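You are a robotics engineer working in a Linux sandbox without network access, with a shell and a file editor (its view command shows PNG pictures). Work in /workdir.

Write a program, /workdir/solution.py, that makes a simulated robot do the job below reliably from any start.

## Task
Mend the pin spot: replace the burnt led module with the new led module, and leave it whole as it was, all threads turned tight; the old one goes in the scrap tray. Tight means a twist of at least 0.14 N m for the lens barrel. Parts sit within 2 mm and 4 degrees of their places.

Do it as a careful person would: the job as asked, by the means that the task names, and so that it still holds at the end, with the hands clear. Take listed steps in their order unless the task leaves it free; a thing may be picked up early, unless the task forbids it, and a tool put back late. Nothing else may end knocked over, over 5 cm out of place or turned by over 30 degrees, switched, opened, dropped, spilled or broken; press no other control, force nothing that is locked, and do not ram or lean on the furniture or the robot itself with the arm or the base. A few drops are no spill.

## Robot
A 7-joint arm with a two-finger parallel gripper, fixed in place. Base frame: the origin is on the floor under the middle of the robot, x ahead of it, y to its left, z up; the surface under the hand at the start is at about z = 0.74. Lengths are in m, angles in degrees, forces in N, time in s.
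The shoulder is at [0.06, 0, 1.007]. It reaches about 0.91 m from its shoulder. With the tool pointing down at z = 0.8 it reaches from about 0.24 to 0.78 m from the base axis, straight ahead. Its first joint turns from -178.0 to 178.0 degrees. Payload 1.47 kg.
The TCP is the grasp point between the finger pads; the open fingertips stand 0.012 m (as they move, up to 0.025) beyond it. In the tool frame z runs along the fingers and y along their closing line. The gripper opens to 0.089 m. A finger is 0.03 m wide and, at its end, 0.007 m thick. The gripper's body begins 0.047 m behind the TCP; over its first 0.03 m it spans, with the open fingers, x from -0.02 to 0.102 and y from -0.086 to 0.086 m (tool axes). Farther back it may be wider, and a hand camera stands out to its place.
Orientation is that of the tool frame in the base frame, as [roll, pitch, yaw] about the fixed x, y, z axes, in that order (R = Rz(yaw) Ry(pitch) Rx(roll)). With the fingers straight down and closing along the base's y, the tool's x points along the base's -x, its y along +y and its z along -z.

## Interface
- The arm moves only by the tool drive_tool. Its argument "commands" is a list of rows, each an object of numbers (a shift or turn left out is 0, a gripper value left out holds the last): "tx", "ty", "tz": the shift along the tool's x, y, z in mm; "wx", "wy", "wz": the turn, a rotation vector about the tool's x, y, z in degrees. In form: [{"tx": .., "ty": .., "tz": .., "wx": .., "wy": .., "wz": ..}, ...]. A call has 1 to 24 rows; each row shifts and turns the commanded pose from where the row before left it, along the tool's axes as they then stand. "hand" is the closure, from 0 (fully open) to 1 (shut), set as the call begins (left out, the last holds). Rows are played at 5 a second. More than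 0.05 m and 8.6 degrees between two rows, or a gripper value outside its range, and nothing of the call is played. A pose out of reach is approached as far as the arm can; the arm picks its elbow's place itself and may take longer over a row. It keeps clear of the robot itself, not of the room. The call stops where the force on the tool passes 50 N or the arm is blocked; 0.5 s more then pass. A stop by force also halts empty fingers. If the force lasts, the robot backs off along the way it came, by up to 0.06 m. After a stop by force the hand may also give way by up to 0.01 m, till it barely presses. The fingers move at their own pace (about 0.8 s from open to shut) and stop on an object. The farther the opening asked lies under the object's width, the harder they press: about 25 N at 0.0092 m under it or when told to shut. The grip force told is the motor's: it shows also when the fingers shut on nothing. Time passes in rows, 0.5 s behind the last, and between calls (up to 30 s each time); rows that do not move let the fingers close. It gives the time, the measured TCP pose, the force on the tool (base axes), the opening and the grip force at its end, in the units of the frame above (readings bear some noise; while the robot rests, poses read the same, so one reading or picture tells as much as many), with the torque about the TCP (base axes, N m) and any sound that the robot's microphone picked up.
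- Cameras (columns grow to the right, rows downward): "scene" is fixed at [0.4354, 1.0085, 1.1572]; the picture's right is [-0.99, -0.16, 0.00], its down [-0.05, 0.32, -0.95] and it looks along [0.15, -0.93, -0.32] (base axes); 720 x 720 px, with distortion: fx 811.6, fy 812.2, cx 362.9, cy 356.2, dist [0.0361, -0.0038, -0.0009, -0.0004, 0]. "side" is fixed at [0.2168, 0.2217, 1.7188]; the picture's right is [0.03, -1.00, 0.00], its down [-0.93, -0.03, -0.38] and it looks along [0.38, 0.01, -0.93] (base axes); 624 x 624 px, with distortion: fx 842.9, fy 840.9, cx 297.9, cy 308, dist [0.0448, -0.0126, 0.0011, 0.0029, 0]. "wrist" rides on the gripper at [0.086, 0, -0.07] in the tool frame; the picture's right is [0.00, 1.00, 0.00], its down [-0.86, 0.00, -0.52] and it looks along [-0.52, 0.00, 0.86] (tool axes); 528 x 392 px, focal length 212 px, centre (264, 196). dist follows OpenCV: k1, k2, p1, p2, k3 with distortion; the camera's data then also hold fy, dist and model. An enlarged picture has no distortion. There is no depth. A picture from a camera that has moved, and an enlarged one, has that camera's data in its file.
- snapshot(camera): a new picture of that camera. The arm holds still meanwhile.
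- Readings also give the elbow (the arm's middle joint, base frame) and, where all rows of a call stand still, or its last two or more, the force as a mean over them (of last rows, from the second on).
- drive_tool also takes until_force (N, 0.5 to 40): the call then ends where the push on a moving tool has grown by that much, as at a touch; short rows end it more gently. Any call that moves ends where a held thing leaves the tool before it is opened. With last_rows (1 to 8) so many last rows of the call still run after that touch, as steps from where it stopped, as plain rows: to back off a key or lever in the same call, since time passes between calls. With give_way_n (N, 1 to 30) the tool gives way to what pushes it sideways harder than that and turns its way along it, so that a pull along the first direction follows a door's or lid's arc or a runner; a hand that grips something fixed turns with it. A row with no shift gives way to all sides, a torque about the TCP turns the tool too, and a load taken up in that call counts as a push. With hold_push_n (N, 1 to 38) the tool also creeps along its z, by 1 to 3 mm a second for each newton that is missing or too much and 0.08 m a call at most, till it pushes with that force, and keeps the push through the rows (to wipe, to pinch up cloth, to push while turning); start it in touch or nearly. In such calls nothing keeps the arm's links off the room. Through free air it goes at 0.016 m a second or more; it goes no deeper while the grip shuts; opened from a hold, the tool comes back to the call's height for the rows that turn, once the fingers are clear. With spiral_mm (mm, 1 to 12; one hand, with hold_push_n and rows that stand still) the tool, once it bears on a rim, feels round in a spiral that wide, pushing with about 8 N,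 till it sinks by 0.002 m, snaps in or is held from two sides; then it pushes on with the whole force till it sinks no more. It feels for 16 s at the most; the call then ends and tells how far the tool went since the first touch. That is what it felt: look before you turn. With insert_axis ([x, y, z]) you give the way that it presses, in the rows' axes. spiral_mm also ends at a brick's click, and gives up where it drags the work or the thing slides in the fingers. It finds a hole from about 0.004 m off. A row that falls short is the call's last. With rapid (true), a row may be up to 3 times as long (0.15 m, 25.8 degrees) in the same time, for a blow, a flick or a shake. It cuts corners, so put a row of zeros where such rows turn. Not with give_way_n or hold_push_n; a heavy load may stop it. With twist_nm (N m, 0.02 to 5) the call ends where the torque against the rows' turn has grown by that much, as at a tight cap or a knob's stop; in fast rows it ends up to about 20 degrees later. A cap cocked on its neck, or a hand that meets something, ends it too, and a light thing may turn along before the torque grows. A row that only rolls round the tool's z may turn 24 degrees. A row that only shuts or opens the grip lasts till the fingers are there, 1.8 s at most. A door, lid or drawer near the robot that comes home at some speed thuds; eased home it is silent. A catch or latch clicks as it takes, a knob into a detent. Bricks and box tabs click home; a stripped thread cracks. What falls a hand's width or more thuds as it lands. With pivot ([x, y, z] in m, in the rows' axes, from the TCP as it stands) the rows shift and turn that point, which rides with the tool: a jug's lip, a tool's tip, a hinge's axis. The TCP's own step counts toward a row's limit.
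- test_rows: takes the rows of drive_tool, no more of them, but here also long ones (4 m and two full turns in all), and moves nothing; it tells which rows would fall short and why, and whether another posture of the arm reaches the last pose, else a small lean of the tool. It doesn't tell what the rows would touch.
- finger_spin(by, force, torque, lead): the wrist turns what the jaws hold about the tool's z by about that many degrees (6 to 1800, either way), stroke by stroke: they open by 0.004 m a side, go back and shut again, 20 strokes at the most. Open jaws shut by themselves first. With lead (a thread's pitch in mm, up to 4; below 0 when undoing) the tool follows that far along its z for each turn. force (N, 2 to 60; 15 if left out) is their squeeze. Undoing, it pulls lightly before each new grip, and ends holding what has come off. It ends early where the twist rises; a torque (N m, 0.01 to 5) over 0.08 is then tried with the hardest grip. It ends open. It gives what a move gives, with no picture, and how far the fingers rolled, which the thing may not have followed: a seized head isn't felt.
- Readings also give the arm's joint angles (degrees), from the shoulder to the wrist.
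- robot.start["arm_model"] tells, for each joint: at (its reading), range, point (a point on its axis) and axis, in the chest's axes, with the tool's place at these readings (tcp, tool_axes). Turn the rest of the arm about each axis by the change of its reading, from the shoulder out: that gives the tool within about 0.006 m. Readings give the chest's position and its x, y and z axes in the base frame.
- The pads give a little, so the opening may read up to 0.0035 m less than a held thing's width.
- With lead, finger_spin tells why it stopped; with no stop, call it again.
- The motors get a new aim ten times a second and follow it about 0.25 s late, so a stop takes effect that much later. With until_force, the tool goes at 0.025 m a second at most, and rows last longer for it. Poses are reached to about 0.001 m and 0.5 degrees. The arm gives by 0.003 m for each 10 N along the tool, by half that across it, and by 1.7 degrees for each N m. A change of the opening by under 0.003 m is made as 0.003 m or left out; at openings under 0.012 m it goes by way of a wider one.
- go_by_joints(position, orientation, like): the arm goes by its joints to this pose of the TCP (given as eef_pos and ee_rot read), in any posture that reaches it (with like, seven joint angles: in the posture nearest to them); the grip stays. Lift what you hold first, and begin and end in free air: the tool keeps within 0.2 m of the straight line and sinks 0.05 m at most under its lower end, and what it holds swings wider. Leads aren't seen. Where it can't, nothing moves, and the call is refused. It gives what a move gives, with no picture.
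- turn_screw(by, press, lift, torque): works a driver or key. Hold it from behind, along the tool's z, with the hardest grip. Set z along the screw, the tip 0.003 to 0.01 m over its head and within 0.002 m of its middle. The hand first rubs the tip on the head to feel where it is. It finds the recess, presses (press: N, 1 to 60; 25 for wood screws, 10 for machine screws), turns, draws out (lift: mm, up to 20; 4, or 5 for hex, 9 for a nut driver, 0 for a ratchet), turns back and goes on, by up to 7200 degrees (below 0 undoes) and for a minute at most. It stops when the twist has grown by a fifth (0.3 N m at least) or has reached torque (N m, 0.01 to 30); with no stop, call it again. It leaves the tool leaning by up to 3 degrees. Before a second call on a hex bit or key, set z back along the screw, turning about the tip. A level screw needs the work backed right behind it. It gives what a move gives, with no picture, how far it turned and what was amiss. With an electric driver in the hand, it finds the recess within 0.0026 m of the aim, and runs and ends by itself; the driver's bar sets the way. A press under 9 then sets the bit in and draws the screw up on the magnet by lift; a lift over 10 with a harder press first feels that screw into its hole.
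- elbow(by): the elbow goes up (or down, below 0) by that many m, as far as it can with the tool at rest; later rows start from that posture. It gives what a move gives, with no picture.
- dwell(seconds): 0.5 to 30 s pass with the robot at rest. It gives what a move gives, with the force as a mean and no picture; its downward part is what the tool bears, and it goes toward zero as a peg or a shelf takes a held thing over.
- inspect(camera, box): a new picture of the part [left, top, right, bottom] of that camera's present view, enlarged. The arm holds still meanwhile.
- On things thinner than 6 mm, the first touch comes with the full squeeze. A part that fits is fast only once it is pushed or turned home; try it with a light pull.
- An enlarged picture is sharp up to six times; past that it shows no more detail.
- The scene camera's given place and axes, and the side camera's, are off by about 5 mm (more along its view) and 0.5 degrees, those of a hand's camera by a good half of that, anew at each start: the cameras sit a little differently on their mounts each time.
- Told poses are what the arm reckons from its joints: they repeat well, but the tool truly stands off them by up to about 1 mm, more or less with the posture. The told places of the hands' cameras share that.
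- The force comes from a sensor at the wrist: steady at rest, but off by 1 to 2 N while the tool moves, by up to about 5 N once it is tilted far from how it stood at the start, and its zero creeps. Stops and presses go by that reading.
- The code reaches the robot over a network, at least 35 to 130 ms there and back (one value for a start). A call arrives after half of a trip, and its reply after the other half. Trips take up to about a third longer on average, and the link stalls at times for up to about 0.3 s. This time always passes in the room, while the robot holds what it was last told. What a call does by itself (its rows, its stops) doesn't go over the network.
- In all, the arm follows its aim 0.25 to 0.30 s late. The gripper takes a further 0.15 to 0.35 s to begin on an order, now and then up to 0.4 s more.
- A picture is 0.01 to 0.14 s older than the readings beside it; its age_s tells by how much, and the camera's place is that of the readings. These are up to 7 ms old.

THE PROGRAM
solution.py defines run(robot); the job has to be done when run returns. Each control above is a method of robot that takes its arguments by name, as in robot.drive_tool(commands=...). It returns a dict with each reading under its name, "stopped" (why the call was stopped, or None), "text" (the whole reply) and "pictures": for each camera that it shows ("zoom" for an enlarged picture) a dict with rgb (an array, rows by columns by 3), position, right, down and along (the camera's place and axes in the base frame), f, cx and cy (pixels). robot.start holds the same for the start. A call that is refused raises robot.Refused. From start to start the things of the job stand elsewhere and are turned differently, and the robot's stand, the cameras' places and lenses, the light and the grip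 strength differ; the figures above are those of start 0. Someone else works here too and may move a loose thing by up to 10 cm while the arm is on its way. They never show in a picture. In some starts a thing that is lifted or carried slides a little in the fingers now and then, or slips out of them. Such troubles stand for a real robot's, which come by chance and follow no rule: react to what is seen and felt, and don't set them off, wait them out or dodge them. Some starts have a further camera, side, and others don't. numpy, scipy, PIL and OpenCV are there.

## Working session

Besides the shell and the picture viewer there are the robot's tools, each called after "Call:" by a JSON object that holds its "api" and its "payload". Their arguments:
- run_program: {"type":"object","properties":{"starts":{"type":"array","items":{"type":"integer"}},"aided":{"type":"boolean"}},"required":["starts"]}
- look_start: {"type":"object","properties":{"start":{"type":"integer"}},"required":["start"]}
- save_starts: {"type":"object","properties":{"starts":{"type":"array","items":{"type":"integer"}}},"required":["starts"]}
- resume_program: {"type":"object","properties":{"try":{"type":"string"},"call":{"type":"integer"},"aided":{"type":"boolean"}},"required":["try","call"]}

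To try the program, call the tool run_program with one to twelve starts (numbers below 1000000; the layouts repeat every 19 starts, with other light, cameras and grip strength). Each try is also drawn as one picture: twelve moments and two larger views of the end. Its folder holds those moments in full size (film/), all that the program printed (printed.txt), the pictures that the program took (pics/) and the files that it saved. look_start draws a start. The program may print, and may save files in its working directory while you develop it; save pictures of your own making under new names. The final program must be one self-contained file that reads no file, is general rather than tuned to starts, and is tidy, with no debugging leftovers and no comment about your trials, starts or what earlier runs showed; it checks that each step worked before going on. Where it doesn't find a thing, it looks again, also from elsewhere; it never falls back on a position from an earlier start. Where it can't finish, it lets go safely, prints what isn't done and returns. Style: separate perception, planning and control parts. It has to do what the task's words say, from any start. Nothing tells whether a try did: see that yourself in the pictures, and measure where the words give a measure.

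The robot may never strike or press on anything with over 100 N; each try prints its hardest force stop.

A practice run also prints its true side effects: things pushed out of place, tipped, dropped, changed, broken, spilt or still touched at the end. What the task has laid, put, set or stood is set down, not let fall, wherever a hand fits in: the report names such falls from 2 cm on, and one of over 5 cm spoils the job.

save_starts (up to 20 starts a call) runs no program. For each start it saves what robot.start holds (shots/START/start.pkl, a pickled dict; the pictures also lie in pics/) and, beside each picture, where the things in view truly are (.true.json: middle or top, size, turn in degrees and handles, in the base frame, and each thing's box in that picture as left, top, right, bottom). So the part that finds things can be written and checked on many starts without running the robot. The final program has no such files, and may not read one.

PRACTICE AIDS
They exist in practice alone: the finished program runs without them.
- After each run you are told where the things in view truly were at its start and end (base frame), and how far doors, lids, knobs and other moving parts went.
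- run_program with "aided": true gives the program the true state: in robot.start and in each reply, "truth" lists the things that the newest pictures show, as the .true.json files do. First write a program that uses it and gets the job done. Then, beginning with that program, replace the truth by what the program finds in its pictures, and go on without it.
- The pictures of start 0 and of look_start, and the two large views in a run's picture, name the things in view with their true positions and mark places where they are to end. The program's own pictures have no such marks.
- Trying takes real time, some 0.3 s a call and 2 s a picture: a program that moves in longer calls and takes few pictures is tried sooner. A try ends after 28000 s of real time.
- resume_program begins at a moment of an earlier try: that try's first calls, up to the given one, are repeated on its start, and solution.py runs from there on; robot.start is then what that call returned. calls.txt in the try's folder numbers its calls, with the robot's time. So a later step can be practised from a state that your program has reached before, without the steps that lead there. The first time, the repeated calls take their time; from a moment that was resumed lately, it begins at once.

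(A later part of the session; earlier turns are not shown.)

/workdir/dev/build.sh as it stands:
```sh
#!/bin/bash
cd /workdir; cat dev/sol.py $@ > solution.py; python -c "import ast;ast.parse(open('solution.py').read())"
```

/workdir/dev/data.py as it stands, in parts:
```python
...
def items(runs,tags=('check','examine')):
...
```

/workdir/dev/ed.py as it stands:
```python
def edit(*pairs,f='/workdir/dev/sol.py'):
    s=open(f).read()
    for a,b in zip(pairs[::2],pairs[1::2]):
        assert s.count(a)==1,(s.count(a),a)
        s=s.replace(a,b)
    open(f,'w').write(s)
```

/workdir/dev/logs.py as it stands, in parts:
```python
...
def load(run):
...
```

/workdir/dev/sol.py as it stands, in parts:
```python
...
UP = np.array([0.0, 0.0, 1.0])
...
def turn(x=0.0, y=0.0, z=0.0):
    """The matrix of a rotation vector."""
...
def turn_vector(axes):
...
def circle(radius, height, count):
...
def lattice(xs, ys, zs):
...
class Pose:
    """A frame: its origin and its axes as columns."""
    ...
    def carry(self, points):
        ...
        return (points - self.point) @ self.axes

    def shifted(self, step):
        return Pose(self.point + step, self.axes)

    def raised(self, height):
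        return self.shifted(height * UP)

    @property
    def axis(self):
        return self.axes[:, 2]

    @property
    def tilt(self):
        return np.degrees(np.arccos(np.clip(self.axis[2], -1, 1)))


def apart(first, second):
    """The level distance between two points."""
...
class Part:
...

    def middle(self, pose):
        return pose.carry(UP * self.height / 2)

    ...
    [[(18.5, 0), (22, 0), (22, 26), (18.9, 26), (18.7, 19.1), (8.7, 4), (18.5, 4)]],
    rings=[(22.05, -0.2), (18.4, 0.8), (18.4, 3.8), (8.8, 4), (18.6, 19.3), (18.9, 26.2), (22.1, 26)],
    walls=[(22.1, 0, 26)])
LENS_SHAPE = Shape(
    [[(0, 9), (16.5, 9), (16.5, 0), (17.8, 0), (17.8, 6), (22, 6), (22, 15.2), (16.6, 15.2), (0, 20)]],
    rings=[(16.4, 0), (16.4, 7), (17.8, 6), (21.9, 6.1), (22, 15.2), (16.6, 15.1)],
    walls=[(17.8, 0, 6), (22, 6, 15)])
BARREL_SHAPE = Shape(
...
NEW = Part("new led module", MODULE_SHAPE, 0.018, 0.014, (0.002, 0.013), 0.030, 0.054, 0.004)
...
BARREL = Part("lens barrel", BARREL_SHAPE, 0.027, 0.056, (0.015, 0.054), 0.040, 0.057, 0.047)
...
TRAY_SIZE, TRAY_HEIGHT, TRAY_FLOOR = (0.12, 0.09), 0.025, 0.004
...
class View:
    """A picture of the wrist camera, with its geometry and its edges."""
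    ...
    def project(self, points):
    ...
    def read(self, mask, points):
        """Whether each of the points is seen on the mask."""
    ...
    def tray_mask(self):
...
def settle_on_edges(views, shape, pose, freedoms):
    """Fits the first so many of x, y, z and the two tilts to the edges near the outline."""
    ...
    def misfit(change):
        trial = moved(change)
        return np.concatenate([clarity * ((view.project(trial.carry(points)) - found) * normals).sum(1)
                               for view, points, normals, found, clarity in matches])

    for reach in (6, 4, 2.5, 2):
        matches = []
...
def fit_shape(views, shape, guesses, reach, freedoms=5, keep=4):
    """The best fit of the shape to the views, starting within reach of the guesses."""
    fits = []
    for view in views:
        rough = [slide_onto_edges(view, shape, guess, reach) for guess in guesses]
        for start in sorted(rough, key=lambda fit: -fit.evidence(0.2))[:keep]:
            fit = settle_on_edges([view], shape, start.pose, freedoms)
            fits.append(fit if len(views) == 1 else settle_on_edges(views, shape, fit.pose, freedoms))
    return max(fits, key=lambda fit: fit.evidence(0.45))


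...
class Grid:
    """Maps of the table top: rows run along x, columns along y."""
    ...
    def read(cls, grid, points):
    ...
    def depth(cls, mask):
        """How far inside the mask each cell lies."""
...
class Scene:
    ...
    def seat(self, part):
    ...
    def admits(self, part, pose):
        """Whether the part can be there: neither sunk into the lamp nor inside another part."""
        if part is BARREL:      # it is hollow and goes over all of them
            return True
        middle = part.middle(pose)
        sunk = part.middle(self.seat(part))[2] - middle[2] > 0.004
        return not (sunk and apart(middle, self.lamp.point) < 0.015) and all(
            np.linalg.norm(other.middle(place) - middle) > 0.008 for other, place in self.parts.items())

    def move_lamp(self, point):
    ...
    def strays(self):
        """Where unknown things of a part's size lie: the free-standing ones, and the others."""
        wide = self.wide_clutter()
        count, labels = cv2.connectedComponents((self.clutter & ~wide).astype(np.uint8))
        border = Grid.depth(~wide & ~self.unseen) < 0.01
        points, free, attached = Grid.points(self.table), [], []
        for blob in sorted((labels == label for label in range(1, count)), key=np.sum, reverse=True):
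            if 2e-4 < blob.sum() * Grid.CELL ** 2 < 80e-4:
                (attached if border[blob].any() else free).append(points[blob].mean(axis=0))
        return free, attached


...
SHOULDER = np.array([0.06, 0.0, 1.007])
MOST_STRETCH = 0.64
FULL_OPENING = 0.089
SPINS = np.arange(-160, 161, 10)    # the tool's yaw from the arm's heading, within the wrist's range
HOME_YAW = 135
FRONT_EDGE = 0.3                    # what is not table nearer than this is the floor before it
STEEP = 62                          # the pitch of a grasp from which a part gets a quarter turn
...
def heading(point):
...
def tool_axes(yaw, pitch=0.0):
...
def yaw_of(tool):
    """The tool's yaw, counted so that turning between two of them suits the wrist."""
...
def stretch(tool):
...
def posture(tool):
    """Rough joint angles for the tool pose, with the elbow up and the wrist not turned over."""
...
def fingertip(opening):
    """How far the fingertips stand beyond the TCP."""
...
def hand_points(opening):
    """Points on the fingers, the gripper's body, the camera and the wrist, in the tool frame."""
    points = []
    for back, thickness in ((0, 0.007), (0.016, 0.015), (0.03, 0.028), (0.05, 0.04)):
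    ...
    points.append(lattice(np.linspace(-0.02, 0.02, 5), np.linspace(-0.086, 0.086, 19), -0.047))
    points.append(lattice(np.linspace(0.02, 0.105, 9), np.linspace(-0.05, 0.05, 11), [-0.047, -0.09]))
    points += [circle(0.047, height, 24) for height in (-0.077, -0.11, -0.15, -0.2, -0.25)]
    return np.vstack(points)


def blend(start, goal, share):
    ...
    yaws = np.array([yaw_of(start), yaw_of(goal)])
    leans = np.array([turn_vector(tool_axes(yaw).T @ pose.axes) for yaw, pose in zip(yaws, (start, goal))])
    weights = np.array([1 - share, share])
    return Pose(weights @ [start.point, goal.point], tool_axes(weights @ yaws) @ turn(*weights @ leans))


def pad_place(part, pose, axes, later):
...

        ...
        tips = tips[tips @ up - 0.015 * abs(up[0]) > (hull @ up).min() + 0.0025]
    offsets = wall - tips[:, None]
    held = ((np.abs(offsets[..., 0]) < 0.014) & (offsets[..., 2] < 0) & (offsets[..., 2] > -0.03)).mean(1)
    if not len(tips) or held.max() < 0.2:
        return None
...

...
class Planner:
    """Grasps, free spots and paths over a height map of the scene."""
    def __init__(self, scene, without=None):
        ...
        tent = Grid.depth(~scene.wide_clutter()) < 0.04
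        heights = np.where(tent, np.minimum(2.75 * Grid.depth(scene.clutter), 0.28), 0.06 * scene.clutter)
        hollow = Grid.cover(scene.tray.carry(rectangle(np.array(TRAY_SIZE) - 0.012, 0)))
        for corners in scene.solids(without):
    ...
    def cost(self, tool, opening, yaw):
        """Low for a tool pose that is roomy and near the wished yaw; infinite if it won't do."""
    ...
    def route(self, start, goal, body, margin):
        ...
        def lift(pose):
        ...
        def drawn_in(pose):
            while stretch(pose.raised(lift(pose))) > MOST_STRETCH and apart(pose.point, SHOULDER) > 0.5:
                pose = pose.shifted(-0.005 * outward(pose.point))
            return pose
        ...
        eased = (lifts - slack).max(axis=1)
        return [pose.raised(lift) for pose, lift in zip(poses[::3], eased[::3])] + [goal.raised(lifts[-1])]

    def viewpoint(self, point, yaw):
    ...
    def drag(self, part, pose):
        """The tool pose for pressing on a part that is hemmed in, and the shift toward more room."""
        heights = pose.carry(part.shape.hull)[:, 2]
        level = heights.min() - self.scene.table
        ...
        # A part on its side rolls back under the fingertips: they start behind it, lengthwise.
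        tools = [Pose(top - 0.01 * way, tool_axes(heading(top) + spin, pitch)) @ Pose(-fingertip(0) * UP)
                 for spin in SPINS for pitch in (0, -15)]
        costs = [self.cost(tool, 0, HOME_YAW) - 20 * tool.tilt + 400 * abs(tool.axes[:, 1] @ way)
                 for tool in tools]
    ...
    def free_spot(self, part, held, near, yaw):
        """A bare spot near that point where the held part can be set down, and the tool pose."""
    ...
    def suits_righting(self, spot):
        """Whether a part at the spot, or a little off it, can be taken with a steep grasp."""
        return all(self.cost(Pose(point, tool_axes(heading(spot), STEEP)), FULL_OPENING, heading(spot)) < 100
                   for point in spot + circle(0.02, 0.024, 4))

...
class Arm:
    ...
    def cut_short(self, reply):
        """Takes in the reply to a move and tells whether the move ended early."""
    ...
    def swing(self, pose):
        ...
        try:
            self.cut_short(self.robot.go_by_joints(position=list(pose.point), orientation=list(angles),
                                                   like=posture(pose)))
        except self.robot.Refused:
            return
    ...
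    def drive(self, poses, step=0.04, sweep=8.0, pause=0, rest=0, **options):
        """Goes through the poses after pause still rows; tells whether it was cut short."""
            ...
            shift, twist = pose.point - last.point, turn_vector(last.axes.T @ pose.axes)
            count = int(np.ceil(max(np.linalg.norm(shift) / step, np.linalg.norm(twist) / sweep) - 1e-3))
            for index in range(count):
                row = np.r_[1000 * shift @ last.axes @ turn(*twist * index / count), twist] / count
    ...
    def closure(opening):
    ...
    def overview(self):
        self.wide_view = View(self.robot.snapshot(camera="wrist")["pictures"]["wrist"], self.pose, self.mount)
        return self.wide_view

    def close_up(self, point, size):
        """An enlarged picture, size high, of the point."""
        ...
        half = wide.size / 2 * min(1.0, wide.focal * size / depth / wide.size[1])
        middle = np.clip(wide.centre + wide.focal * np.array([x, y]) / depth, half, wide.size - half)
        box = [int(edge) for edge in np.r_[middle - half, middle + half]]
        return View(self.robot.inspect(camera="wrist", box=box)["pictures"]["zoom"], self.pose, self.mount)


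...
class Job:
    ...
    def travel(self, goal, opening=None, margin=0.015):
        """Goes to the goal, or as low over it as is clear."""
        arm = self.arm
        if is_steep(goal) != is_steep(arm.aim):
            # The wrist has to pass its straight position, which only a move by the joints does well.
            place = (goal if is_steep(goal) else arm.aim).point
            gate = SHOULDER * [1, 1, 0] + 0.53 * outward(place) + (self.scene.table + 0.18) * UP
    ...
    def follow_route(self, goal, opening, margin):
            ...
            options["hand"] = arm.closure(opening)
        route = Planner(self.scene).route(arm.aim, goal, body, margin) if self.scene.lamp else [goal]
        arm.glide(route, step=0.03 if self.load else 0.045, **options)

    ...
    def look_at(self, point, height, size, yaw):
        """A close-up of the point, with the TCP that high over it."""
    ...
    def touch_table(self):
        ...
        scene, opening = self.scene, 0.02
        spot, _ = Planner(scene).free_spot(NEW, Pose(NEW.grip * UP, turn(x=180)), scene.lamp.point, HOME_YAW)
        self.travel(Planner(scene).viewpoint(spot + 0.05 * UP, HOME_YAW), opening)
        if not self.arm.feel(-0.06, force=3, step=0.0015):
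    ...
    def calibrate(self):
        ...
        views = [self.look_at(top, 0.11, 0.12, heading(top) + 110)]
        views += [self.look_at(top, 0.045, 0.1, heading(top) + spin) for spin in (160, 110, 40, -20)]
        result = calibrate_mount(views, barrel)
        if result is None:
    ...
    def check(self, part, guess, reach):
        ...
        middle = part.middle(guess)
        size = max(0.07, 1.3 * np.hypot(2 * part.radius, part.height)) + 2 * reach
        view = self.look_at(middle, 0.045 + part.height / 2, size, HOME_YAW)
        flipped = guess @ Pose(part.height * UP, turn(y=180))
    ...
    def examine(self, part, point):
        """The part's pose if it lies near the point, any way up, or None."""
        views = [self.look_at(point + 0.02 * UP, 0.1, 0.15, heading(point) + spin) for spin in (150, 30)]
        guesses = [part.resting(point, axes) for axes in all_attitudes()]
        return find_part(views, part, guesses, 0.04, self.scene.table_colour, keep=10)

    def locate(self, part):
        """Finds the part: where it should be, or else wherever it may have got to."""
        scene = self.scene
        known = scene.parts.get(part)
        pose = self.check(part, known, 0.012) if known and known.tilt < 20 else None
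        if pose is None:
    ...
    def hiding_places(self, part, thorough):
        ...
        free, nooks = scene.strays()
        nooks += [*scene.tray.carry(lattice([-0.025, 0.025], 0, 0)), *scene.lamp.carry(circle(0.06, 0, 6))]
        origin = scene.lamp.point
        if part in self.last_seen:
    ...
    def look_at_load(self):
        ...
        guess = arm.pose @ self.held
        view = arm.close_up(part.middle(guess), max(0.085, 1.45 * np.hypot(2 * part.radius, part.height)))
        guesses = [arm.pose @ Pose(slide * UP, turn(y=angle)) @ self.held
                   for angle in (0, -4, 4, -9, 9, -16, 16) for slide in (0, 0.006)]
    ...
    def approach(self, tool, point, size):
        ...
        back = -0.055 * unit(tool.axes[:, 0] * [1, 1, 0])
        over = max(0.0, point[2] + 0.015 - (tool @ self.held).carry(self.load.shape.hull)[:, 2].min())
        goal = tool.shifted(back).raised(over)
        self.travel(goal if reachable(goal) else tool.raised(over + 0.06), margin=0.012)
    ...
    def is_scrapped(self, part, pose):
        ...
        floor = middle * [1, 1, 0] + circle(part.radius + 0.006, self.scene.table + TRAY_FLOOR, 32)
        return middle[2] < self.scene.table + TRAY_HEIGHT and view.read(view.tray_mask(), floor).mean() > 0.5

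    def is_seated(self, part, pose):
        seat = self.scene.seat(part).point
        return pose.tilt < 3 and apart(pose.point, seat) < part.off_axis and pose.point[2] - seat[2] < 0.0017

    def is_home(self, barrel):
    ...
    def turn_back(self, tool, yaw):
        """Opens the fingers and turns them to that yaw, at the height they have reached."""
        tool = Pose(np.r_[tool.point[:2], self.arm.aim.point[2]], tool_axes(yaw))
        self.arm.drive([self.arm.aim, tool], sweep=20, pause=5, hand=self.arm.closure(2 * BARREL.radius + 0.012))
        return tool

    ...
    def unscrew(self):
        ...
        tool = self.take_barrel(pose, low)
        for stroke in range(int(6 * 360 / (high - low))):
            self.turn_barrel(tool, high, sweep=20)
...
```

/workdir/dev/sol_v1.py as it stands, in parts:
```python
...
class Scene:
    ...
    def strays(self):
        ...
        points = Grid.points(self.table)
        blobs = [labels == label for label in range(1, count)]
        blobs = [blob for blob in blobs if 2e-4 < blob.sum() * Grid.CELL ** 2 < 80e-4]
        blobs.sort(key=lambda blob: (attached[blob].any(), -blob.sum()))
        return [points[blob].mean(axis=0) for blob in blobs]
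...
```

```bash
cd /workdir/dev; cp sol.py sol_v3.py; python - <<'E'
from ed import edit
edit(
"""    rings=[(22.05, -0.2), (18.4, 0.8), (18.4, 3.8), (8.8, 4), (18.6, 19.3), (18.9, 26.2), (22.1, 26)],
""","""    rings=[(22.05, -0.2), (18.4, 0.8), (18.4, 3.8), (8.8, 4), (18.6, 19.3), (18.9, 26.2),
           (22.1, 26)],
""",
"""    [[(0, 9), (16.5, 9), (16.5, 0), (17.8, 0), (17.8, 6), (22, 6), (22, 15.2), (16.6, 15.2), (0, 20)]],
""","""    [[(0, 9), (16.5, 9), (16.5, 0), (17.8, 0), (17.8, 6), (22, 6), (22, 15.2), (16.6, 15.2),
      (0, 20)]],
""",
"""        return np.concatenate([clarity * ((view.project(trial.carry(points)) - found) * normals).sum(1)
                               for view, points, normals, found, clarity in matches])
""","""        return np.concatenate([
            clarity * ((view.project(trial.carry(points)) - found) * normals).sum(axis=1)
            for view, points, normals, found, clarity in matches])
""",
"""            fits.append(fit if len(views) == 1 else settle_on_edges(views, shape, fit.pose, freedoms))
""","""            if len(views) > 1:
                fit = settle_on_edges(views, shape, fit.pose, freedoms)
            fits.append(fit)
""",
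"""        return not (sunk and apart(middle, self.lamp.point) < 0.015) and all(
            np.linalg.norm(other.middle(place) - middle) > 0.008 for other, place in self.parts.items())
""","""        if sunk and apart(middle, self.lamp.point) < 0.015:
            return False
        return all(np.linalg.norm(other.middle(place) - middle) > 0.008
                   for other, place in self.parts.items())
""",
"""        for blob in sorted((labels == label for label in range(1, count)), key=np.sum, reverse=True):
""","""        blobs = [labels == label for label in range(1, count)]
        for blob in sorted(blobs, key=np.sum, reverse=True):
""",
"""SPINS = np.arange(-160, 161, 10)    # the tool's yaw from the arm's heading, within the wrist's range
""","""SPINS = np.arange(-160, 161, 10)    # the tool's yaw from the arm's heading, as the wrist allows
""",
"""    points.append(lattice(np.linspace(0.02, 0.105, 9), np.linspace(-0.05, 0.05, 11), [-0.047, -0.09]))
""","""    points.append(lattice(np.linspace(0.02, 0.105, 9), np.linspace(-0.05, 0.05, 11),
                          [-0.047, -0.09]))
""",
"""    leans = np.array([turn_vector(tool_axes(yaw).T @ pose.axes) for yaw, pose in zip(yaws, (start, goal))])
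    weights = np.array([1 - share, share])
    return Pose(weights @ [start.point, goal.point], tool_axes(weights @ yaws) @ turn(*weights @ leans))
""","""    leans = [turn_vector(tool_axes(yaw).T @ pose.axes) for yaw, pose in zip(yaws, (start, goal))]
    weights = np.array([1 - share, share])
    axes = tool_axes(weights @ yaws) @ turn(*weights @ leans)
    return Pose(weights @ [start.point, goal.point], axes)
""",
"""    offsets = wall - tips[:, None]
    held = ((np.abs(offsets[..., 0]) < 0.014) & (offsets[..., 2] < 0) & (offsets[..., 2] > -0.03)).mean(1)
""","""    across, _, beyond = np.moveaxis(wall - tips[:, None], 2, 0)
    held = ((np.abs(across) < 0.014) & (beyond < 0) & (beyond > -0.03)).mean(axis=1)
""",
"""        heights = np.where(tent, np.minimum(2.75 * Grid.depth(scene.clutter), 0.28), 0.06 * scene.clutter)
""","""        slope = np.minimum(2.75 * Grid.depth(scene.clutter), 0.28)
        heights = np.where(tent, slope, 0.06 * scene.clutter)
""",
"""            while stretch(pose.raised(lift(pose))) > MOST_STRETCH and apart(pose.point, SHOULDER) > 0.5:
""","""            while (stretch(pose.raised(lift(pose))) > MOST_STRETCH
                   and apart(pose.point, SHOULDER) > 0.5):
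""",
"""        return [pose.raised(lift) for pose, lift in zip(poses[::3], eased[::3])] + [goal.raised(lifts[-1])]
""","""        route = [pose.raised(height) for pose, height in zip(poses[::3], eased[::3])]
        return route + [goal.raised(lifts[-1])]
""",
'''        """The tool pose for pressing on a part that is hemmed in, and the shift toward more room."""
''','''        """The tool pose for pressing on a hemmed-in part, and the shift toward more room."""
''',
"""        tools = [Pose(top - 0.01 * way, tool_axes(heading(top) + spin, pitch)) @ Pose(-fingertip(0) * UP)
                 for spin in SPINS for pitch in (0, -15)]
""","""        tools = [Pose(top - 0.01 * way, tool_axes(heading(top) + spin, pitch))
                 @ Pose(-fingertip(0) * UP) for spin in SPINS for pitch in (0, -15)]
""",
"""        return all(self.cost(Pose(point, tool_axes(heading(spot), STEEP)), FULL_OPENING, heading(spot)) < 100
""","""        yaw = heading(spot)
        return all(self.cost(Pose(point, tool_axes(yaw, STEEP)), FULL_OPENING, yaw) < 100
""",
"""            self.cut_short(self.robot.go_by_joints(position=list(pose.point), orientation=list(angles),
                                                   like=posture(pose)))
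""","""            self.cut_short(self.robot.go_by_joints(
                position=list(pose.point), orientation=list(angles), like=posture(pose)))
""",
"""            count = int(np.ceil(max(np.linalg.norm(shift) / step, np.linalg.norm(twist) / sweep) - 1e-3))
""","""            length = max(np.linalg.norm(shift) / step, np.linalg.norm(twist) / sweep)
            count = int(np.ceil(length - 1e-3))
""",
"""        self.wide_view = View(self.robot.snapshot(camera="wrist")["pictures"]["wrist"], self.pose, self.mount)
""","""        picture = self.robot.snapshot(camera="wrist")["pictures"]["wrist"]
        self.wide_view = View(picture, self.pose, self.mount)
""",
"""        middle = np.clip(wide.centre + wide.focal * np.array([x, y]) / depth, half, wide.size - half)
""","""        pixel = wide.centre + wide.focal * np.array([x, y]) / depth
        middle = np.clip(pixel, half, wide.size - half)
""",
"""        return View(self.robot.inspect(camera="wrist", box=box)["pictures"]["zoom"], self.pose, self.mount)
""","""        picture = self.robot.inspect(camera="wrist", box=box)["pictures"]["zoom"]
        return View(picture, self.pose, self.mount)
""",
"""            # The wrist has to pass its straight position, which only a move by the joints does well.
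""","""            # The wrist has to pass its straight position, which takes a move by the joints.
""",
"""        route = Planner(self.scene).route(arm.aim, goal, body, margin) if self.scene.lamp else [goal]
""","""        route = [goal]
        if self.scene.lamp:
            route = Planner(self.scene).route(arm.aim, goal, body, margin)
""",
"""        spot, _ = Planner(scene).free_spot(NEW, Pose(NEW.grip * UP, turn(x=180)), scene.lamp.point, HOME_YAW)
""","""        upright = Pose(NEW.grip * UP, turn(x=180))
        spot, _ = Planner(scene).free_spot(NEW, upright, scene.lamp.point, HOME_YAW)
""",
"""        views += [self.look_at(top, 0.045, 0.1, heading(top) + spin) for spin in (160, 110, 40, -20)]
""","""        for spin in (160, 110, 40, -20):
            views.append(self.look_at(top, 0.045, 0.1, heading(top) + spin))
""",
"""        views = [self.look_at(point + 0.02 * UP, 0.1, 0.15, heading(point) + spin) for spin in (150, 30)]
""","""        views = [self.look_at(point + 0.02 * UP, 0.1, 0.15, heading(point) + spin)
                 for spin in (150, 30)]
""",
"""        nooks += [*scene.tray.carry(lattice([-0.025, 0.025], 0, 0)), *scene.lamp.carry(circle(0.06, 0, 6))]
""","""        nooks.extend(scene.tray.carry(lattice([-0.025, 0.025], 0, 0)))
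        nooks.extend(scene.lamp.carry(circle(0.06, 0, 6)))
""",
"""        view = arm.close_up(part.middle(guess), max(0.085, 1.45 * np.hypot(2 * part.radius, part.height)))
""","""        view = arm.close_up(part.middle(guess), max(0.085, 1.45 * part.diagonal))
""",
"""        size = max(0.07, 1.3 * np.hypot(2 * part.radius, part.height)) + 2 * reach
""","""        size = max(0.07, 1.3 * part.diagonal) + 2 * reach
""",
"""    def middle(self, pose):
""","""    @property
    def diagonal(self):
        return np.hypot(2 * self.radius, self.height)

    def middle(self, pose):
""",
"""        over = max(0.0, point[2] + 0.015 - (tool @ self.held).carry(self.load.shape.hull)[:, 2].min())
""","""        bottom = (tool @ self.held).carry(self.load.shape.hull)[:, 2].min()
        over = max(0.0, point[2] + 0.015 - bottom)
""",
"""        scene = self.scene
        point, tool = Planner(scene).free_spot(self.load, self.held, self.arm.pose.point, yaw_of(self.arm.aim))
""","""        scene, arm = self.scene, self.arm
        point, tool = Planner(scene).free_spot(self.load, self.held, arm.aim.point, yaw_of(arm.aim))
""",
"""        return middle[2] < self.scene.table + TRAY_HEIGHT and view.read(view.tray_mask(), floor).mean() > 0.5
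""","""        return (middle[2] < self.scene.table + TRAY_HEIGHT
                and view.read(view.tray_mask(), floor).mean() > 0.5)
""",
"""        return pose.tilt < 3 and apart(pose.point, seat) < part.off_axis and pose.point[2] - seat[2] < 0.0017
""","""        return (pose.tilt < 3 and apart(pose.point, seat) < part.off_axis
                and pose.point[2] - seat[2] < 0.0017)
""",
"""        tool = Pose(np.r_[tool.point[:2], self.arm.aim.point[2]], tool_axes(yaw))
        self.arm.drive([self.arm.aim, tool], sweep=20, pause=5, hand=self.arm.closure(2 * BARREL.radius + 0.012))
""","""        arm = self.arm
        tool = Pose(np.r_[tool.point[:2], arm.aim.point[2]], tool_axes(yaw))
        arm.drive([tool], sweep=20, pause=5, hand=arm.closure(2 * BARREL.radius + 0.012))
""",
"for stroke in range(int(6","for _ in range(int(6",
)
E
awk 'length>100 {print NR": "length}' sol.py; cd ..; dev/build.sh dev/wrap.py; cat dev/summ.py
```

```text
import sys,glob,re,os
import numpy as np
for d in sorted(glob.glob(f'/workdir/runs/{sys.argv[1]}_*'),key=lambda s:int(s.split('start')[1])):
    T=open(d+'/trace.txt').read().split('\n')
    tw=[float(re.search(r'Tz (\S+)',l).group(1)) for l in T if ' tighten<' in l]
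    q={}
    for l in T:
        m=re.match(r'\s+FIT \d+ (\w+)\S* (\w+) q (\S+)',l)
        if m: q.setdefault(m.group(1),[]).append(float(m.group(3)))
    sl=q.get('sight_lamp',[])
    ex=[re.search(r"\['.*'\]",l).group(0)[:90] for l in T if re.match(r'\d+ ',l) and re.search(r"\['.*'\]",l)]
    print(os.path.basename(d),'twist max %.2f n%d'%(max(tw or [0]),len(tw)),'nudge',sum('give_way_n' in l for l in T),'spiral',sum('spiral_mm' in l for l in T),
      'exam',len(q.get('examine',[])),'minq',{k[:8]:min(v) for k,v in q.items() if k not in('sight_lamp','examine')},'maps',sum(l.strip().startswith('MAP') for l in T),[l[6:60] for l in T if l.startswith('PRINT') and 'mended' not in l],set(ex) or '', 'TB' if any('Traceback' in l for l in T) else '')
```

Call:
{"api": "run_program", "payload": {"starts": [57,58,59,60,61,62], "aided": true}}

```text
start 57: the program ran to its end; ended at 451 s after 282 calls; force stops 0; side effects: none; picture: runs/034_start57/film.png
truly, at the start (base frame, m): new led module middle [0.529, 0.096, 0.747], turned -49.0 degrees; reflector cup middle [0.59, 0.3, 0.817], turned -90.0 degrees; mounted lens middle [0.59, 0.3, 0.834], turned -90.0 degrees; lens barrel middle [0.59, 0.3, 0.819], turned -90.0 degrees; burnt led module middle [0.59, 0.3, 0.801], turned -90.0 degrees; scrap top [0.658, 0.005, 0.744], turned -106.0 degrees; pin spot body middle [0.59, 0.3, 0.769], turned -90.0 degrees
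truly, at the end (base frame, m): new led module middle [0.59, 0.3, 0.801], turned -41.0 degrees; reflector cup middle [0.59, 0.3, 0.817], turned -89.0 degrees; mounted lens middle [0.59, 0.3, 0.834], turned -90.0 degrees; lens barrel middle [0.59, 0.3, 0.819], turned 20.0 degrees; burnt led module middle [0.659, 0.0, 0.751], turned -90.0 degrees; scrap top [0.658, 0.005, 0.744], turned -106.0 degrees; scrap tray middle [0.658, 0.005, 0.752], turned -106.0 degrees
The pin spot is mended and the burnt led module is in the scrap tray.

start 58: the program ran to its end; ended at 536 s after 325 calls; force stops 0; side effects: none; picture: runs/034_start58/film.png
truly, at the start (base frame, m): new led module middle [0.583, -0.032, 0.747], turned 159.0 degrees; reflector cup middle [0.64, 0.15, 0.817], turned -90.0 degrees; mounted lens middle [0.64, 0.15, 0.834], turned -90.0 degrees; lens barrel middle [0.64, 0.15, 0.819], turned -90.0 degrees; burnt led module middle [0.64, 0.15, 0.801], turned -90.0 degrees; scrap top [0.709, -0.035, 0.744], turned -96.0 degrees; pin spot body middle [0.64, 0.15, 0.769], turned -90.0 degrees
truly, at the end (base frame, m): new led module middle [0.64, 0.151, 0.801], turned 165.0 degrees; reflector cup middle [0.64, 0.151, 0.817], turned -98.0 degrees; mounted lens middle [0.64, 0.151, 0.834], turned -90.0 degrees; lens barrel middle [0.64, 0.15, 0.819], turned -87.0 degrees; burnt led module middle [0.709, -0.039, 0.751], turned -69.0 degrees; scrap top [0.709, -0.035, 0.744], turned -96.0 degrees; pin spot body middle [0.64, 0.15, 0.769], turned -90.0 degrees; scrap tray middle [0.709, -0.035, 0.752], turned -96.0 degrees
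Trying again: the part slipped out of the fingers.
Trying again: the lens barrel is stuck.
The pin spot is mended and the burnt led module is in the scrap tray.

start 59: the program ran to its end; ended at 454 s after 278 calls; force stops 0; side effects: none; picture: runs/034_start59/film.png
truly, at the start (base frame, m): new led module middle [0.508, -0.077, 0.747], turned 150.0 degrees; reflector cup middle [0.64, 0.15, 0.817], turned -90.0 degrees; mounted lens middle [0.64, 0.15, 0.834], turned -90.0 degrees; lens barrel middle [0.64, 0.15, 0.819], turned -90.0 degrees; burnt led module middle [0.64, 0.15, 0.801], turned -90.0 degrees; scrap top [0.639, -0.045, 0.744], turned -93.0 degrees
truly, at the end (base frame, m): new led module middle [0.64, 0.15, 0.801], turned 154.0 degrees; reflector cup middle [0.64, 0.151, 0.817], turned -91.0 degrees; mounted lens middle [0.64, 0.151, 0.834], turned -79.0 degrees; lens barrel middle [0.64, 0.15, 0.819], turned -82.0 degrees; burnt led module middle [0.64, -0.049, 0.751], turned -79.0 degrees; scrap top [0.639, -0.045, 0.744], turned -93.0 degrees; scrap tray middle [0.639, -0.045, 0.752], turned -93.0 degrees; pin spot body middle [0.64, 0.15, 0.769], turned -90.0 degrees
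The pin spot is mended and the burnt led module is in the scrap tray.

start 60: the program ran to its end; ended at 463 s after 277 calls; force stops 0; side effects: none; picture: runs/034_start60/film.png
truly, at the start (base frame, m): new led module middle [0.459, 0.063, 0.747], turned 155.0 degrees; reflector cup middle [0.64, 0.2, 0.817], turned -90.0 degrees; mounted lens middle [0.64, 0.2, 0.834], turned -90.0 degrees; lens barrel middle [0.64, 0.2, 0.819], turned -90.0 degrees; burnt led module middle [0.64, 0.2, 0.801], turned -90.0 degrees; scrap top [0.632, -0.043, 0.744], turned -171.0 degrees; pin spot body middle [0.64, 0.2, 0.769], turned -90.0 degrees
truly, at the end (base frame, m): new led module middle [0.64, 0.2, 0.801], turned 155.0 degrees; reflector cup middle [0.64, 0.201, 0.817], turned -80.0 degrees; mounted lens middle [0.641, 0.2, 0.834], turned -80.0 degrees; lens barrel middle [0.64, 0.2, 0.819], turned -88.0 degrees; burnt led module middle [0.635, -0.045, 0.751], turned -104.0 degrees; scrap top [0.632, -0.043, 0.744], turned -171.0 degrees; scrap tray middle [0.632, -0.043, 0.752], turned -171.0 degrees; pin spot body middle [0.64, 0.2, 0.769], turned -90.0 degrees
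The pin spot is mended and the burnt led module is in the scrap tray.

start 61: the program ran to its end; ended at 513 s after 301 calls; force stops 0; side effects: none; picture: runs/034_start61/film.png
truly, at the start (base frame, m): new led module middle [0.653, -0.012, 0.747], turned -17.0 degrees; reflector cup middle [0.69, 0.25, 0.817], turned -90.0 degrees; mounted lens middle [0.69, 0.25, 0.834], turned -90.0 degrees; lens barrel middle [0.69, 0.25, 0.819], turned -90.0 degrees; burnt led module middle [0.69, 0.25, 0.801], turned -90.0 degrees; scrap top [0.729, 0.094, 0.744], turned 25.0 degrees; scrap tray middle [0.729, 0.094, 0.752], turned 25.0 degrees; pin spot body middle [0.69, 0.25, 0.769], turned -90.0 degrees
truly, at the end (base frame, m): new led module middle [0.69, 0.251, 0.801], turned -24.0 degrees; reflector cup middle [0.69, 0.251, 0.817], turned -93.0 degrees; mounted lens middle [0.691, 0.251, 0.834], turned -90.0 degrees; lens barrel middle [0.69, 0.25, 0.819], turned -91.0 degrees; burnt led module middle [0.73, 0.096, 0.751], turned -83.0 degrees; scrap top [0.729, 0.094, 0.744], turned 25.0 degrees
Trying again: the fingers did not close on the lens barrel.
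Trying again: the part slipped out of the fingers.
The pin spot is mended and the burnt led module is in the scrap tray.

start 62: the program ran to its end; ended at 478 s after 283 calls; force stops 0; side effects: none; picture: runs/034_start62/film.png
truly, at the start (base frame, m): new led module middle [0.574, 0.075, 0.747], turned -130.0 degrees; reflector cup middle [0.69, 0.25, 0.817], turned -90.0 degrees; mounted lens middle [0.69, 0.25, 0.834], turned -90.0 degrees; lens barrel middle [0.69, 0.25, 0.819], turned -90.0 degrees; burnt led module middle [0.69, 0.25, 0.801], turned -90.0 degrees; scrap top [0.701, 0.091, 0.744], turned -73.0 degrees; pin spot body middle [0.69, 0.25, 0.769], turned -90.0 degrees
truly, at the end (base frame, m): new led module middle [0.69, 0.251, 0.801], turned -136.0 degrees; reflector cup middle [0.69, 0.251, 0.817], turned -101.0 degrees; mounted lens middle [0.69, 0.251, 0.834], turned -92.0 degrees; lens barrel middle [0.69, 0.25, 0.819], turned 17.0 degrees; burnt led module middle [0.704, 0.091, 0.751], turned -53.0 degrees; scrap top [0.701, 0.091, 0.744], turned -73.0 degrees
The pin spot is mended and the burnt led module is in the scrap tray.
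```

```bash
cd /workdir; python dev/summ.py 034; for s in 58 61; do echo == $s; grep -n -B14 -A3 'PRINT Trying' runs/034_start$s/trace.txt | sed 's/ J \[.*//' | cut -c1-230; done
```

```text
034_start57 twist max 0.52 n9 nudge 0 spiral 0 exam 0 minq {'calibrat': 0.72, 'check': 0.74, 'look_at_': 0.68} maps 10 []  
034_start58 twist max 0.66 n10 nudge 0 spiral 0 exam 3 minq {'calibrat': 0.72, 'check': 0.04, 'look_at_': 0.67} maps 13 ['Trying again: the part slipped out of the fingers.', 'Trying again: the lens barrel is stuck.'] {"['out of reach, approached as far as the arm can: row 1']"} 
034_start59 twist max 0.46 n10 nudge 0 spiral 0 exam 0 minq {'calibrat': 0.73, 'check': 0.77, 'look_at_': 0.69} maps 10 []  
034_start60 twist max 0.47 n9 nudge 0 spiral 0 exam 0 minq {'calibrat': 0.75, 'check': 0.76, 'look_at_': 0.68} maps 10 []  
034_start61 twist max 0.30 n4 nudge 0 spiral 0 exam 2 minq {'calibrat': 0.69, 'check': 0.75, 'look_at_': 0.63} maps 12 ['Trying again: the fingers did not close on the lens ba', 'Trying again: the part slipped out of the fingers.']  
034_start62 twist max 0.37 n10 nudge 0 spiral 0 exam 0 minq {'calibrat': 0.69, 'check': 0.71, 'look_at_': 0.62} maps 10 []  
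== 58
73-57 leave_barrel<unscrew<take_apart 4  111.0 [0.6406, 0.151, 0.8872] [-179.9, 0.1, 174.3] F [0.2, 0.0, -0.3] Tz 0.0 w 0.0675 0.0  
74-58 follow_route<travel<survey 11 {'hand': 0.0} 113.8 [0.4495, -0.0004, 1.1104] [179.8, 0.1, 160.0] F [0.1, -0.1, 0.1] Tz 0.0 w 0.0883 0.0  
75-60 follow_route<travel<survey 10 {'hand': 0.0} 116.7 [0.5708, 0.2403, 1.0895] [-179.9, -0.1, 175.2] F [0.3, 0.0, 0.0] Tz -0.01 w 0.0883 0.1  
76-   MAP 1 lamp [0.6401 0.1505 0.7399] tray [ 0.71   -0.04    0.7399] parts ['burnt', 'reflector', 'mounted', 'lens', 'new'] strays [[], [[0.74, -0.45], [1.08, 0.73], [1.02, 0.47], [0.35, -0.56], [1.03, 0.59]]]
77-62 follow_route<travel<look_at 11 {'hand': 0.0} 120.6 [0.6402, 0.1497, 0.8975] [-180.0, -0.3, 134.4] F [0.3, -0.3, 0.2] Tz 0.0 w 0.0883 0.0  
78-   FIT 7 check<locate<take_apart BARREL_SHAPE q 0.80 [0.6402 0.1511 0.7969] tilt 0.3 off [0.1 0.6 0. ] rel [  0.5   0.9 100.6]
79-64 follow_route<travel<pick 9 {'hand': 0.21} 123.4 [0.6408, 0.1506, 0.8769] [-179.7, -0.2, 94.4] F [0.0, -0.3, 0.2] Tz 0.0 w 0.0694 0.1  
80-65 pick<take_apart 9 {'until_force': 5} 125.8 [0.6403, 0.1511, 0.8366] [-179.7, -0.2, 94.5] F [0.1, 0.3, 0.1] Tz 0.01 w 0.0694 0.0  
81-66 pick<take_apart 1 {'hand': 0.62} 127.2 [0.6403, 0.1511, 0.8368] [-179.7, -0.2, 94.5] F [-0.1, 0.0, 0.1] Tz 0.0 w 0.0541 28.3  
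82-      TRUE lens barrel [0.64, 0.15, 0.825] foot 0.797 yaw -85.0 tilt 0
83-67 pick<take_apart 4 {'until_force': 6} 128.5 [0.6402, 0.1505, 0.8483] [-179.7, -0.2, 94.4] F [0.2, -0.6, -0.7] Tz -0.01 w 0.0541 27.8  
84-      TRUE lens barrel [0.64, 0.15, 0.836] foot 0.808 yaw -86.0 tilt 0
85-68 follow_route<travel<approach 11  130.1 [0.6381, 0.1839, 0.9072] [-179.8, 0.1, 95.7] F [0.1, -0.2, 0.2] Tz 0.0 w 0.0336 0.2 stopped in row 5: the held thing left the tool; the commanded pose is  
86-      TRUE lens barrel [0.64, 0.15, 0.825] foot 0.797 yaw -86.0 tilt 0
87:PRINT Trying again: the part slipped out of the fingers.
88-69 recover<take_apart 8  132.3 [0.6381, 0.184, 0.907] [-179.7, 0.0, 95.8] F [0.3, -0.2, 0.1] Tz 0.0 w 0.0336 0.0  
89-70 recover<take_apart 1 {'hand': 0.29} 133.6 [0.638, 0.184, 0.9069] [-179.7, 0.0, 95.8] F [0.3, -0.2, 0.3] Tz 0.0 w 0.0637 0.2  
90-71 recover<take_apart 6 {'until_force': 8} 135.4 [0.6383, 0.1841, 0.9375] [-179.7, 0.0, 95.8] F [0.5, -0.2, 0.2] Tz -0.01 w 0.0637 0.0  
91-72 follow_route<travel<survey 10 {'hand': 0.0} 138.0 [0.4502, -0.0004, 1.1101] [-180.0, -0.1, 159.9] F [0.1, -0.2, 0.0] Tz 0.0 w 0.0883 0.1  
92-74 follow_route<travel<survey 10 {'hand': 0.0} 140.9 [0.5704, 0.24, 1.0899] [-180.0, -0.1, 175.3] F [0.2, 0.3, 0.1] Tz 0.0 w 0.0883 0.0  
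93-   MAP 2 lamp [0.6401 0.1505 0.7399] tray [ 0.71   -0.035   0.7399] parts ['burnt', 'reflector', 'mounted', 'new'] strays [[], [[0.74, -0.45], [1.08, 0.72], [1.02, 0.47], [1.03, 0.59], [0.35, -0.56]]]
94-76 follow_route<travel<look_at 9 {'hand': 0.0} 144.4 [0.6404, 0.1503, 0.9167] [-179.8, 0.1, 164.5] F [0.2, -0.4, 0.1] Tz 0.01 w 0.0883 0.2  
95-78 follow_route<travel<look_at 24 {'hand': 0.0} 150.2 [0.6398, 0.1506, 0.9172] [-179.7, -0.1, 44.6] F [0.2, -0.1, 0.1] Tz 0.0 w 0.0883 0.0  
96-79 follow_route<travel<look_at 1 {'hand': 0.0} 150.9 [0.6399, 0.1503, 0.9172] [-179.7, -0.1, 44.6] F [0.1, -0.1, 0.2] Tz 0.0 w 0.0883 0.0  
97-   FIT 8 examine<search<locate BARREL_SHAPE q 0.78 [0.6401 0.1504 0.7966] tilt 0.1 off [-0.  -0.1 -0.3] rel [ -0.1   0.7 120.6]
98-81 follow_route<travel<pick 11 {'hand': 0.21} 156.2 [0.6402, 0.1507, 0.8773] [-179.9, 0.1, 94.3] F [0.3, -0.3, 0.2] Tz 0.0 w 0.0694 0.0  
99-82 pick<take_apart 9 {'until_force': 5} 158.6 [0.6402, 0.1506, 0.8369] [-179.9, -0.1, 94.6] F [0.5, 0.0, 0.0] Tz 0.01 w 0.0694 0.2  
100-83 pick<take_apart 1 {'hand': 0.62} 159.9 [0.6401, 0.1505, 0.8369] [-179.9, -0.1, 94.6] F [0.5, -0.1, 0.1] Tz 0.01 w 0.0541 28.1  
101-84 pick<take_apart 4 {'until_force': 6} 161.1 [0.6401, 0.1505, 0.8369] [-179.9, -0.1, 94.6] F [0.2, -0.1, 0.0] Tz 0.01 w 0.0541 27.8 stopped in row 3: the force on the tool changed by as much as was aske 
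102-85 pick<take_apart 4 {'until_force': 6} 162.3 [0.64, 0.1505, 0.8367] [-179.9, -0.1, 94.6] F [0.4, -0.3, 0.3] Tz 0.0 w 0.0541 27.9 stopped in row 3: the force on the tool changed by as much as was aske 
103-86 release<pick<take_apart 1 {'hand': 0.27} 163.7 [0.6401, 0.1505, 0.8367] [-179.9, -0.1, 94.6] F [0.5, -0.2, 0.2] Tz 0.01 w 0.0653 0.0  
104-87 release<pick<take_apart 5  165.3 [0.6403, 0.1505, 0.8821] [-179.9, -0.1, 94.6] F [0.5, -0.4, 0.1] Tz 0.0 w 0.0653 0.1  
105:PRINT Trying again: the lens barrel is stuck.
106-88 recover<take_apart 1 {'hand': 0.0} 166.5 [0.6403, 0.1504, 0.882] [-179.9, -0.1, 94.6] F [0.6, -0.4, 0.2] Tz 0.0 w 0.089 0.1  
107-89 recover<take_apart 6 {'until_force': 8} 168.3 [0.6402, 0.1505, 0.9125] [-179.9, -0.1, 94.6] F [0.2, -0.2, 0.0] Tz 0.0 w 0.089 0.0  
108-90 follow_route<travel<survey 10 {'hand': 0.0} 170.9 [0.4493, -0.0006, 1.1098] [179.8, 0.2, 159.9] F [0.6, 0.0, 0.1] Tz 0.01 w 0.089 0.1  
== 61
240-197 release<insert<put_together 1 {'hand': 0.38} 316.1 [0.6906, 0.2505, 0.8537] [179.6, -0.2, 131.8] F [0.1, -0.2, 0.0] Tz 0.0 w 0.0548 0.1  
241-198 release<insert<put_together 3  317.3 [0.69, 0.2509, 0.8757] [179.6, -0.2, 131.8] F [0.4, -0.2, -0.1] Tz 0.0 w 0.0548 0.1  
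242-199 follow_route<travel<look_at 4 {'hand': 0.0} 318.8 [0.6911, 0.2504, 0.8884] [-179.8, 0.0, 131.8] F [0.8, -0.3, 0.1] Tz -0.01 w 0.0887 0.1  
243-   FIT 32 check<locate<put_together LENS_SHAPE q 0.87 [0.691  0.2502 0.8235] tilt 0.2 off [ 0.  -0.  -0.1] rel [-0.1  0.  64.9]
244-201 follow_route<travel<survey 13 {'hand': 0.0} 322.2 [0.4497, 0.0012, 1.111] [-179.9, -0.2, 159.7] F [0.8, 0.3, -0.4] Tz 0.0 w 0.0887 0.0  
245-203 follow_route<travel<survey 10 {'hand': 0.0} 325.1 [0.5697, 0.241, 1.0892] [-179.9, 0.1, 175.2] F [0.3, -0.2, 0.0] Tz -0.01 w 0.0887 0.2  
246-   MAP 8 lamp [0.6902 0.2501 0.7399] tray [0.73   0.09   0.7399] parts ['lens', 'burnt', 'new', 'reflector', 'mounted'] strays [[[1.05, 0.6]], [[0.25, -0.09], [0.26, -0.44], [0.69, -0.4]]]
247-205 follow_route<travel<look_at 9 {'hand': 0.0} 328.6 [0.5352, 0.2545, 0.8408] [-179.6, -0.2, 138.1] F [0.4, 0.2, 0.2] Tz -0.01 w 0.0887 0.0  
248-   FIT 33 check<locate<put_together BARREL_SHAPE q 0.85 [0.5353 0.2548 0.7395] tilt 0.2 off [ 0.1 -0.1 -0.3] rel [ -0.2   0.9 101.3]
249-207 follow_route<travel<pick 4 {'hand': 0.21} 330.7 [0.5346, 0.2542, 0.8202] [-179.6, -0.2, 138.1] F [0.7, 0.0, -0.3] Tz -0.01 w 0.0696 0.1  
250-      TRUE lens barrel [0.482, 0.236, 0.768] foot 0.74 yaw -90.0 tilt 0
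251-208 pick<put_together 9 {'until_force': 5} 333.1 [0.5345, 0.2546, 0.7799] [-179.6, -0.2, 138.1] F [1.1, -0.5, -0.1] Tz 0.0 w 0.0696 0.1  
252-      TRUE lens barrel [0.455, 0.226, 0.768] foot 0.74 yaw -90.0 tilt 0
253-209 pick<put_together 1 {'hand': 0.62} 334.5 [0.5344, 0.2545, 0.78] [-180.0, -0.3, 138.1] F [0.5, 0.0, 0.1] Tz 0.0 w 0.0336 0.0  
254:PRINT Trying again: the fingers did not close on the lens barrel.
255-210 recover<put_together 1 {'hand': 0.29} 335.9 [0.5344, 0.2545, 0.78] [-180.0, -0.3, 138.1] F [0.6, 0.0, 0.1] Tz 0.0 w 0.0635 0.0  
256-211 recover<put_together 6 {'until_force': 8} 337.8 [0.535, 0.2539, 0.8095] [-180.0, -0.3, 138.1] F [0.3, 0.0, -0.3] Tz 0.0 w 0.0635 0.1  
257-212 follow_route<travel<survey 11 {'hand': 0.0} 340.6 [0.4486, 0.0002, 1.1103] [179.8, 0.0, 159.9] F [0.2, -0.2, -0.3] Tz 0.0 w 0.0887 0.0  
258-214 follow_route<travel<survey 10 {'hand': 0.0} 343.4 [0.5693, 0.2404, 1.0894] [180.0, 0.0, 175.2] F [0.5, -0.3, -0.3] Tz -0.01 w 0.0887 0.0  
259-   MAP 9 lamp [0.6902 0.2501 0.7399] tray [0.73   0.09   0.7399] parts ['burnt', 'new', 'reflector', 'mounted'] strays [[[1.06, 0.61], [0.45, 0.23]], [[0.25, -0.09], [0.26, -0.44], [0.69, -0.4]]]
260-216 follow_route<travel<look_at 9 {'hand': 0.0} 346.9 [0.4515, 0.2256, 0.8605] [-179.8, 0.2, 179.9] F [0.6, -0.1, 0.0] Tz 0.0 w 0.0887 0.1  
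261-218 follow_route<travel<look_at 24 {'hand': 0.0} 352.5 [0.452, 0.2253, 0.8604] [180.0, 0.2, 59.8] F [0.4, -0.2, -0.3] Tz -0.01 w 0.0887 0.1  
262-219 follow_route<travel<look_at 1 {'hand': 0.0} 353.4 [0.452, 0.2254, 0.8604] [180.0, 0.1, 59.9] F [0.6, -0.3, -0.2] Tz 0.0 w 0.0887 0.0  
263-   FIT 34 examine<search<locate BARREL_SHAPE q 0.88 [0.4543 0.2262 0.7398] tilt 0.2 off [ 2.1  0.5 -0.1] rel [  2.1   1.6 120.6]
264-221 follow_route<travel<pick 17 {'hand': 0.21} 360.0 [0.4532, 0.2255, 0.8205] [-180.0, -0.1, 139.6] F [0.6, -0.2, -0.1] Tz 0.0 w 0.0696 0.0  
265-222 pick<put_together 9 {'until_force': 5} 362.4 [0.4538, 0.2259, 0.7801] [-180.0, -0.1, 140.1] F [0.0, -0.4, 0.2] Tz 0.0 w 0.0696 0.1  
266-223 pick<put_together 1 {'hand': 0.62} 363.9 [0.4538, 0.226, 0.7804] [-180.0, -0.1, 140.1] F [0.7, -0.2, 0.5] Tz 0.0 w 0.0531 19.6  
267-      TRUE lens barrel [0.454, 0.226, 0.768] foot 0.74 yaw -90.0 tilt 0
268-224 pick<put_together 4 {'until_force': 6} 365.3 [0.4532, 0.2254, 0.7924] [-180.0, -0.1, 140.1] F [1.0, 0.0, -1.2] Tz 0.0 w 0.0531 20.8  
269-      TRUE lens barrel [0.454, 0.225, 0.78] foot 0.752 yaw -90.0 tilt 0
270-225 follow_route<travel<approach 14  367.5 [0.6153, 0.2148, 0.8833] [-179.8, 0.0, 135.2] F [0.6, -0.3, -0.2] Tz 0.0 w 0.0336 0.0 stopped in row 8: the held thing left the tool; the commanded pose is  
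271-      TRUE lens barrel [0.571, 0.218, 0.768] foot 0.74 yaw -89.0 tilt 0
272:PRINT Trying again: the part slipped out of the fingers.
273-226 recover<put_together 8  369.7 [0.6153, 0.2148, 0.8832] [-179.9, 0.1, 135.2] F [0.7, 0.0, 0.0] Tz 0.0 w 0.0336 0.1  
274-227 recover<put_together 1 {'hand': 0.29} 370.9 [0.6153, 0.2148, 0.8832] [-179.9, 0.1, 135.2] F [0.6, -0.1, 0.0] Tz 0.01 w 0.0635 0.0  
275-228 recover<put_together 6 {'until_force': 8} 372.9 [0.6149, 0.2146, 0.9131] [-179.9, 0.1, 135.2] F [0.4, -0.1, -0.2] Tz 0.0 w 0.0635 0.0  
```

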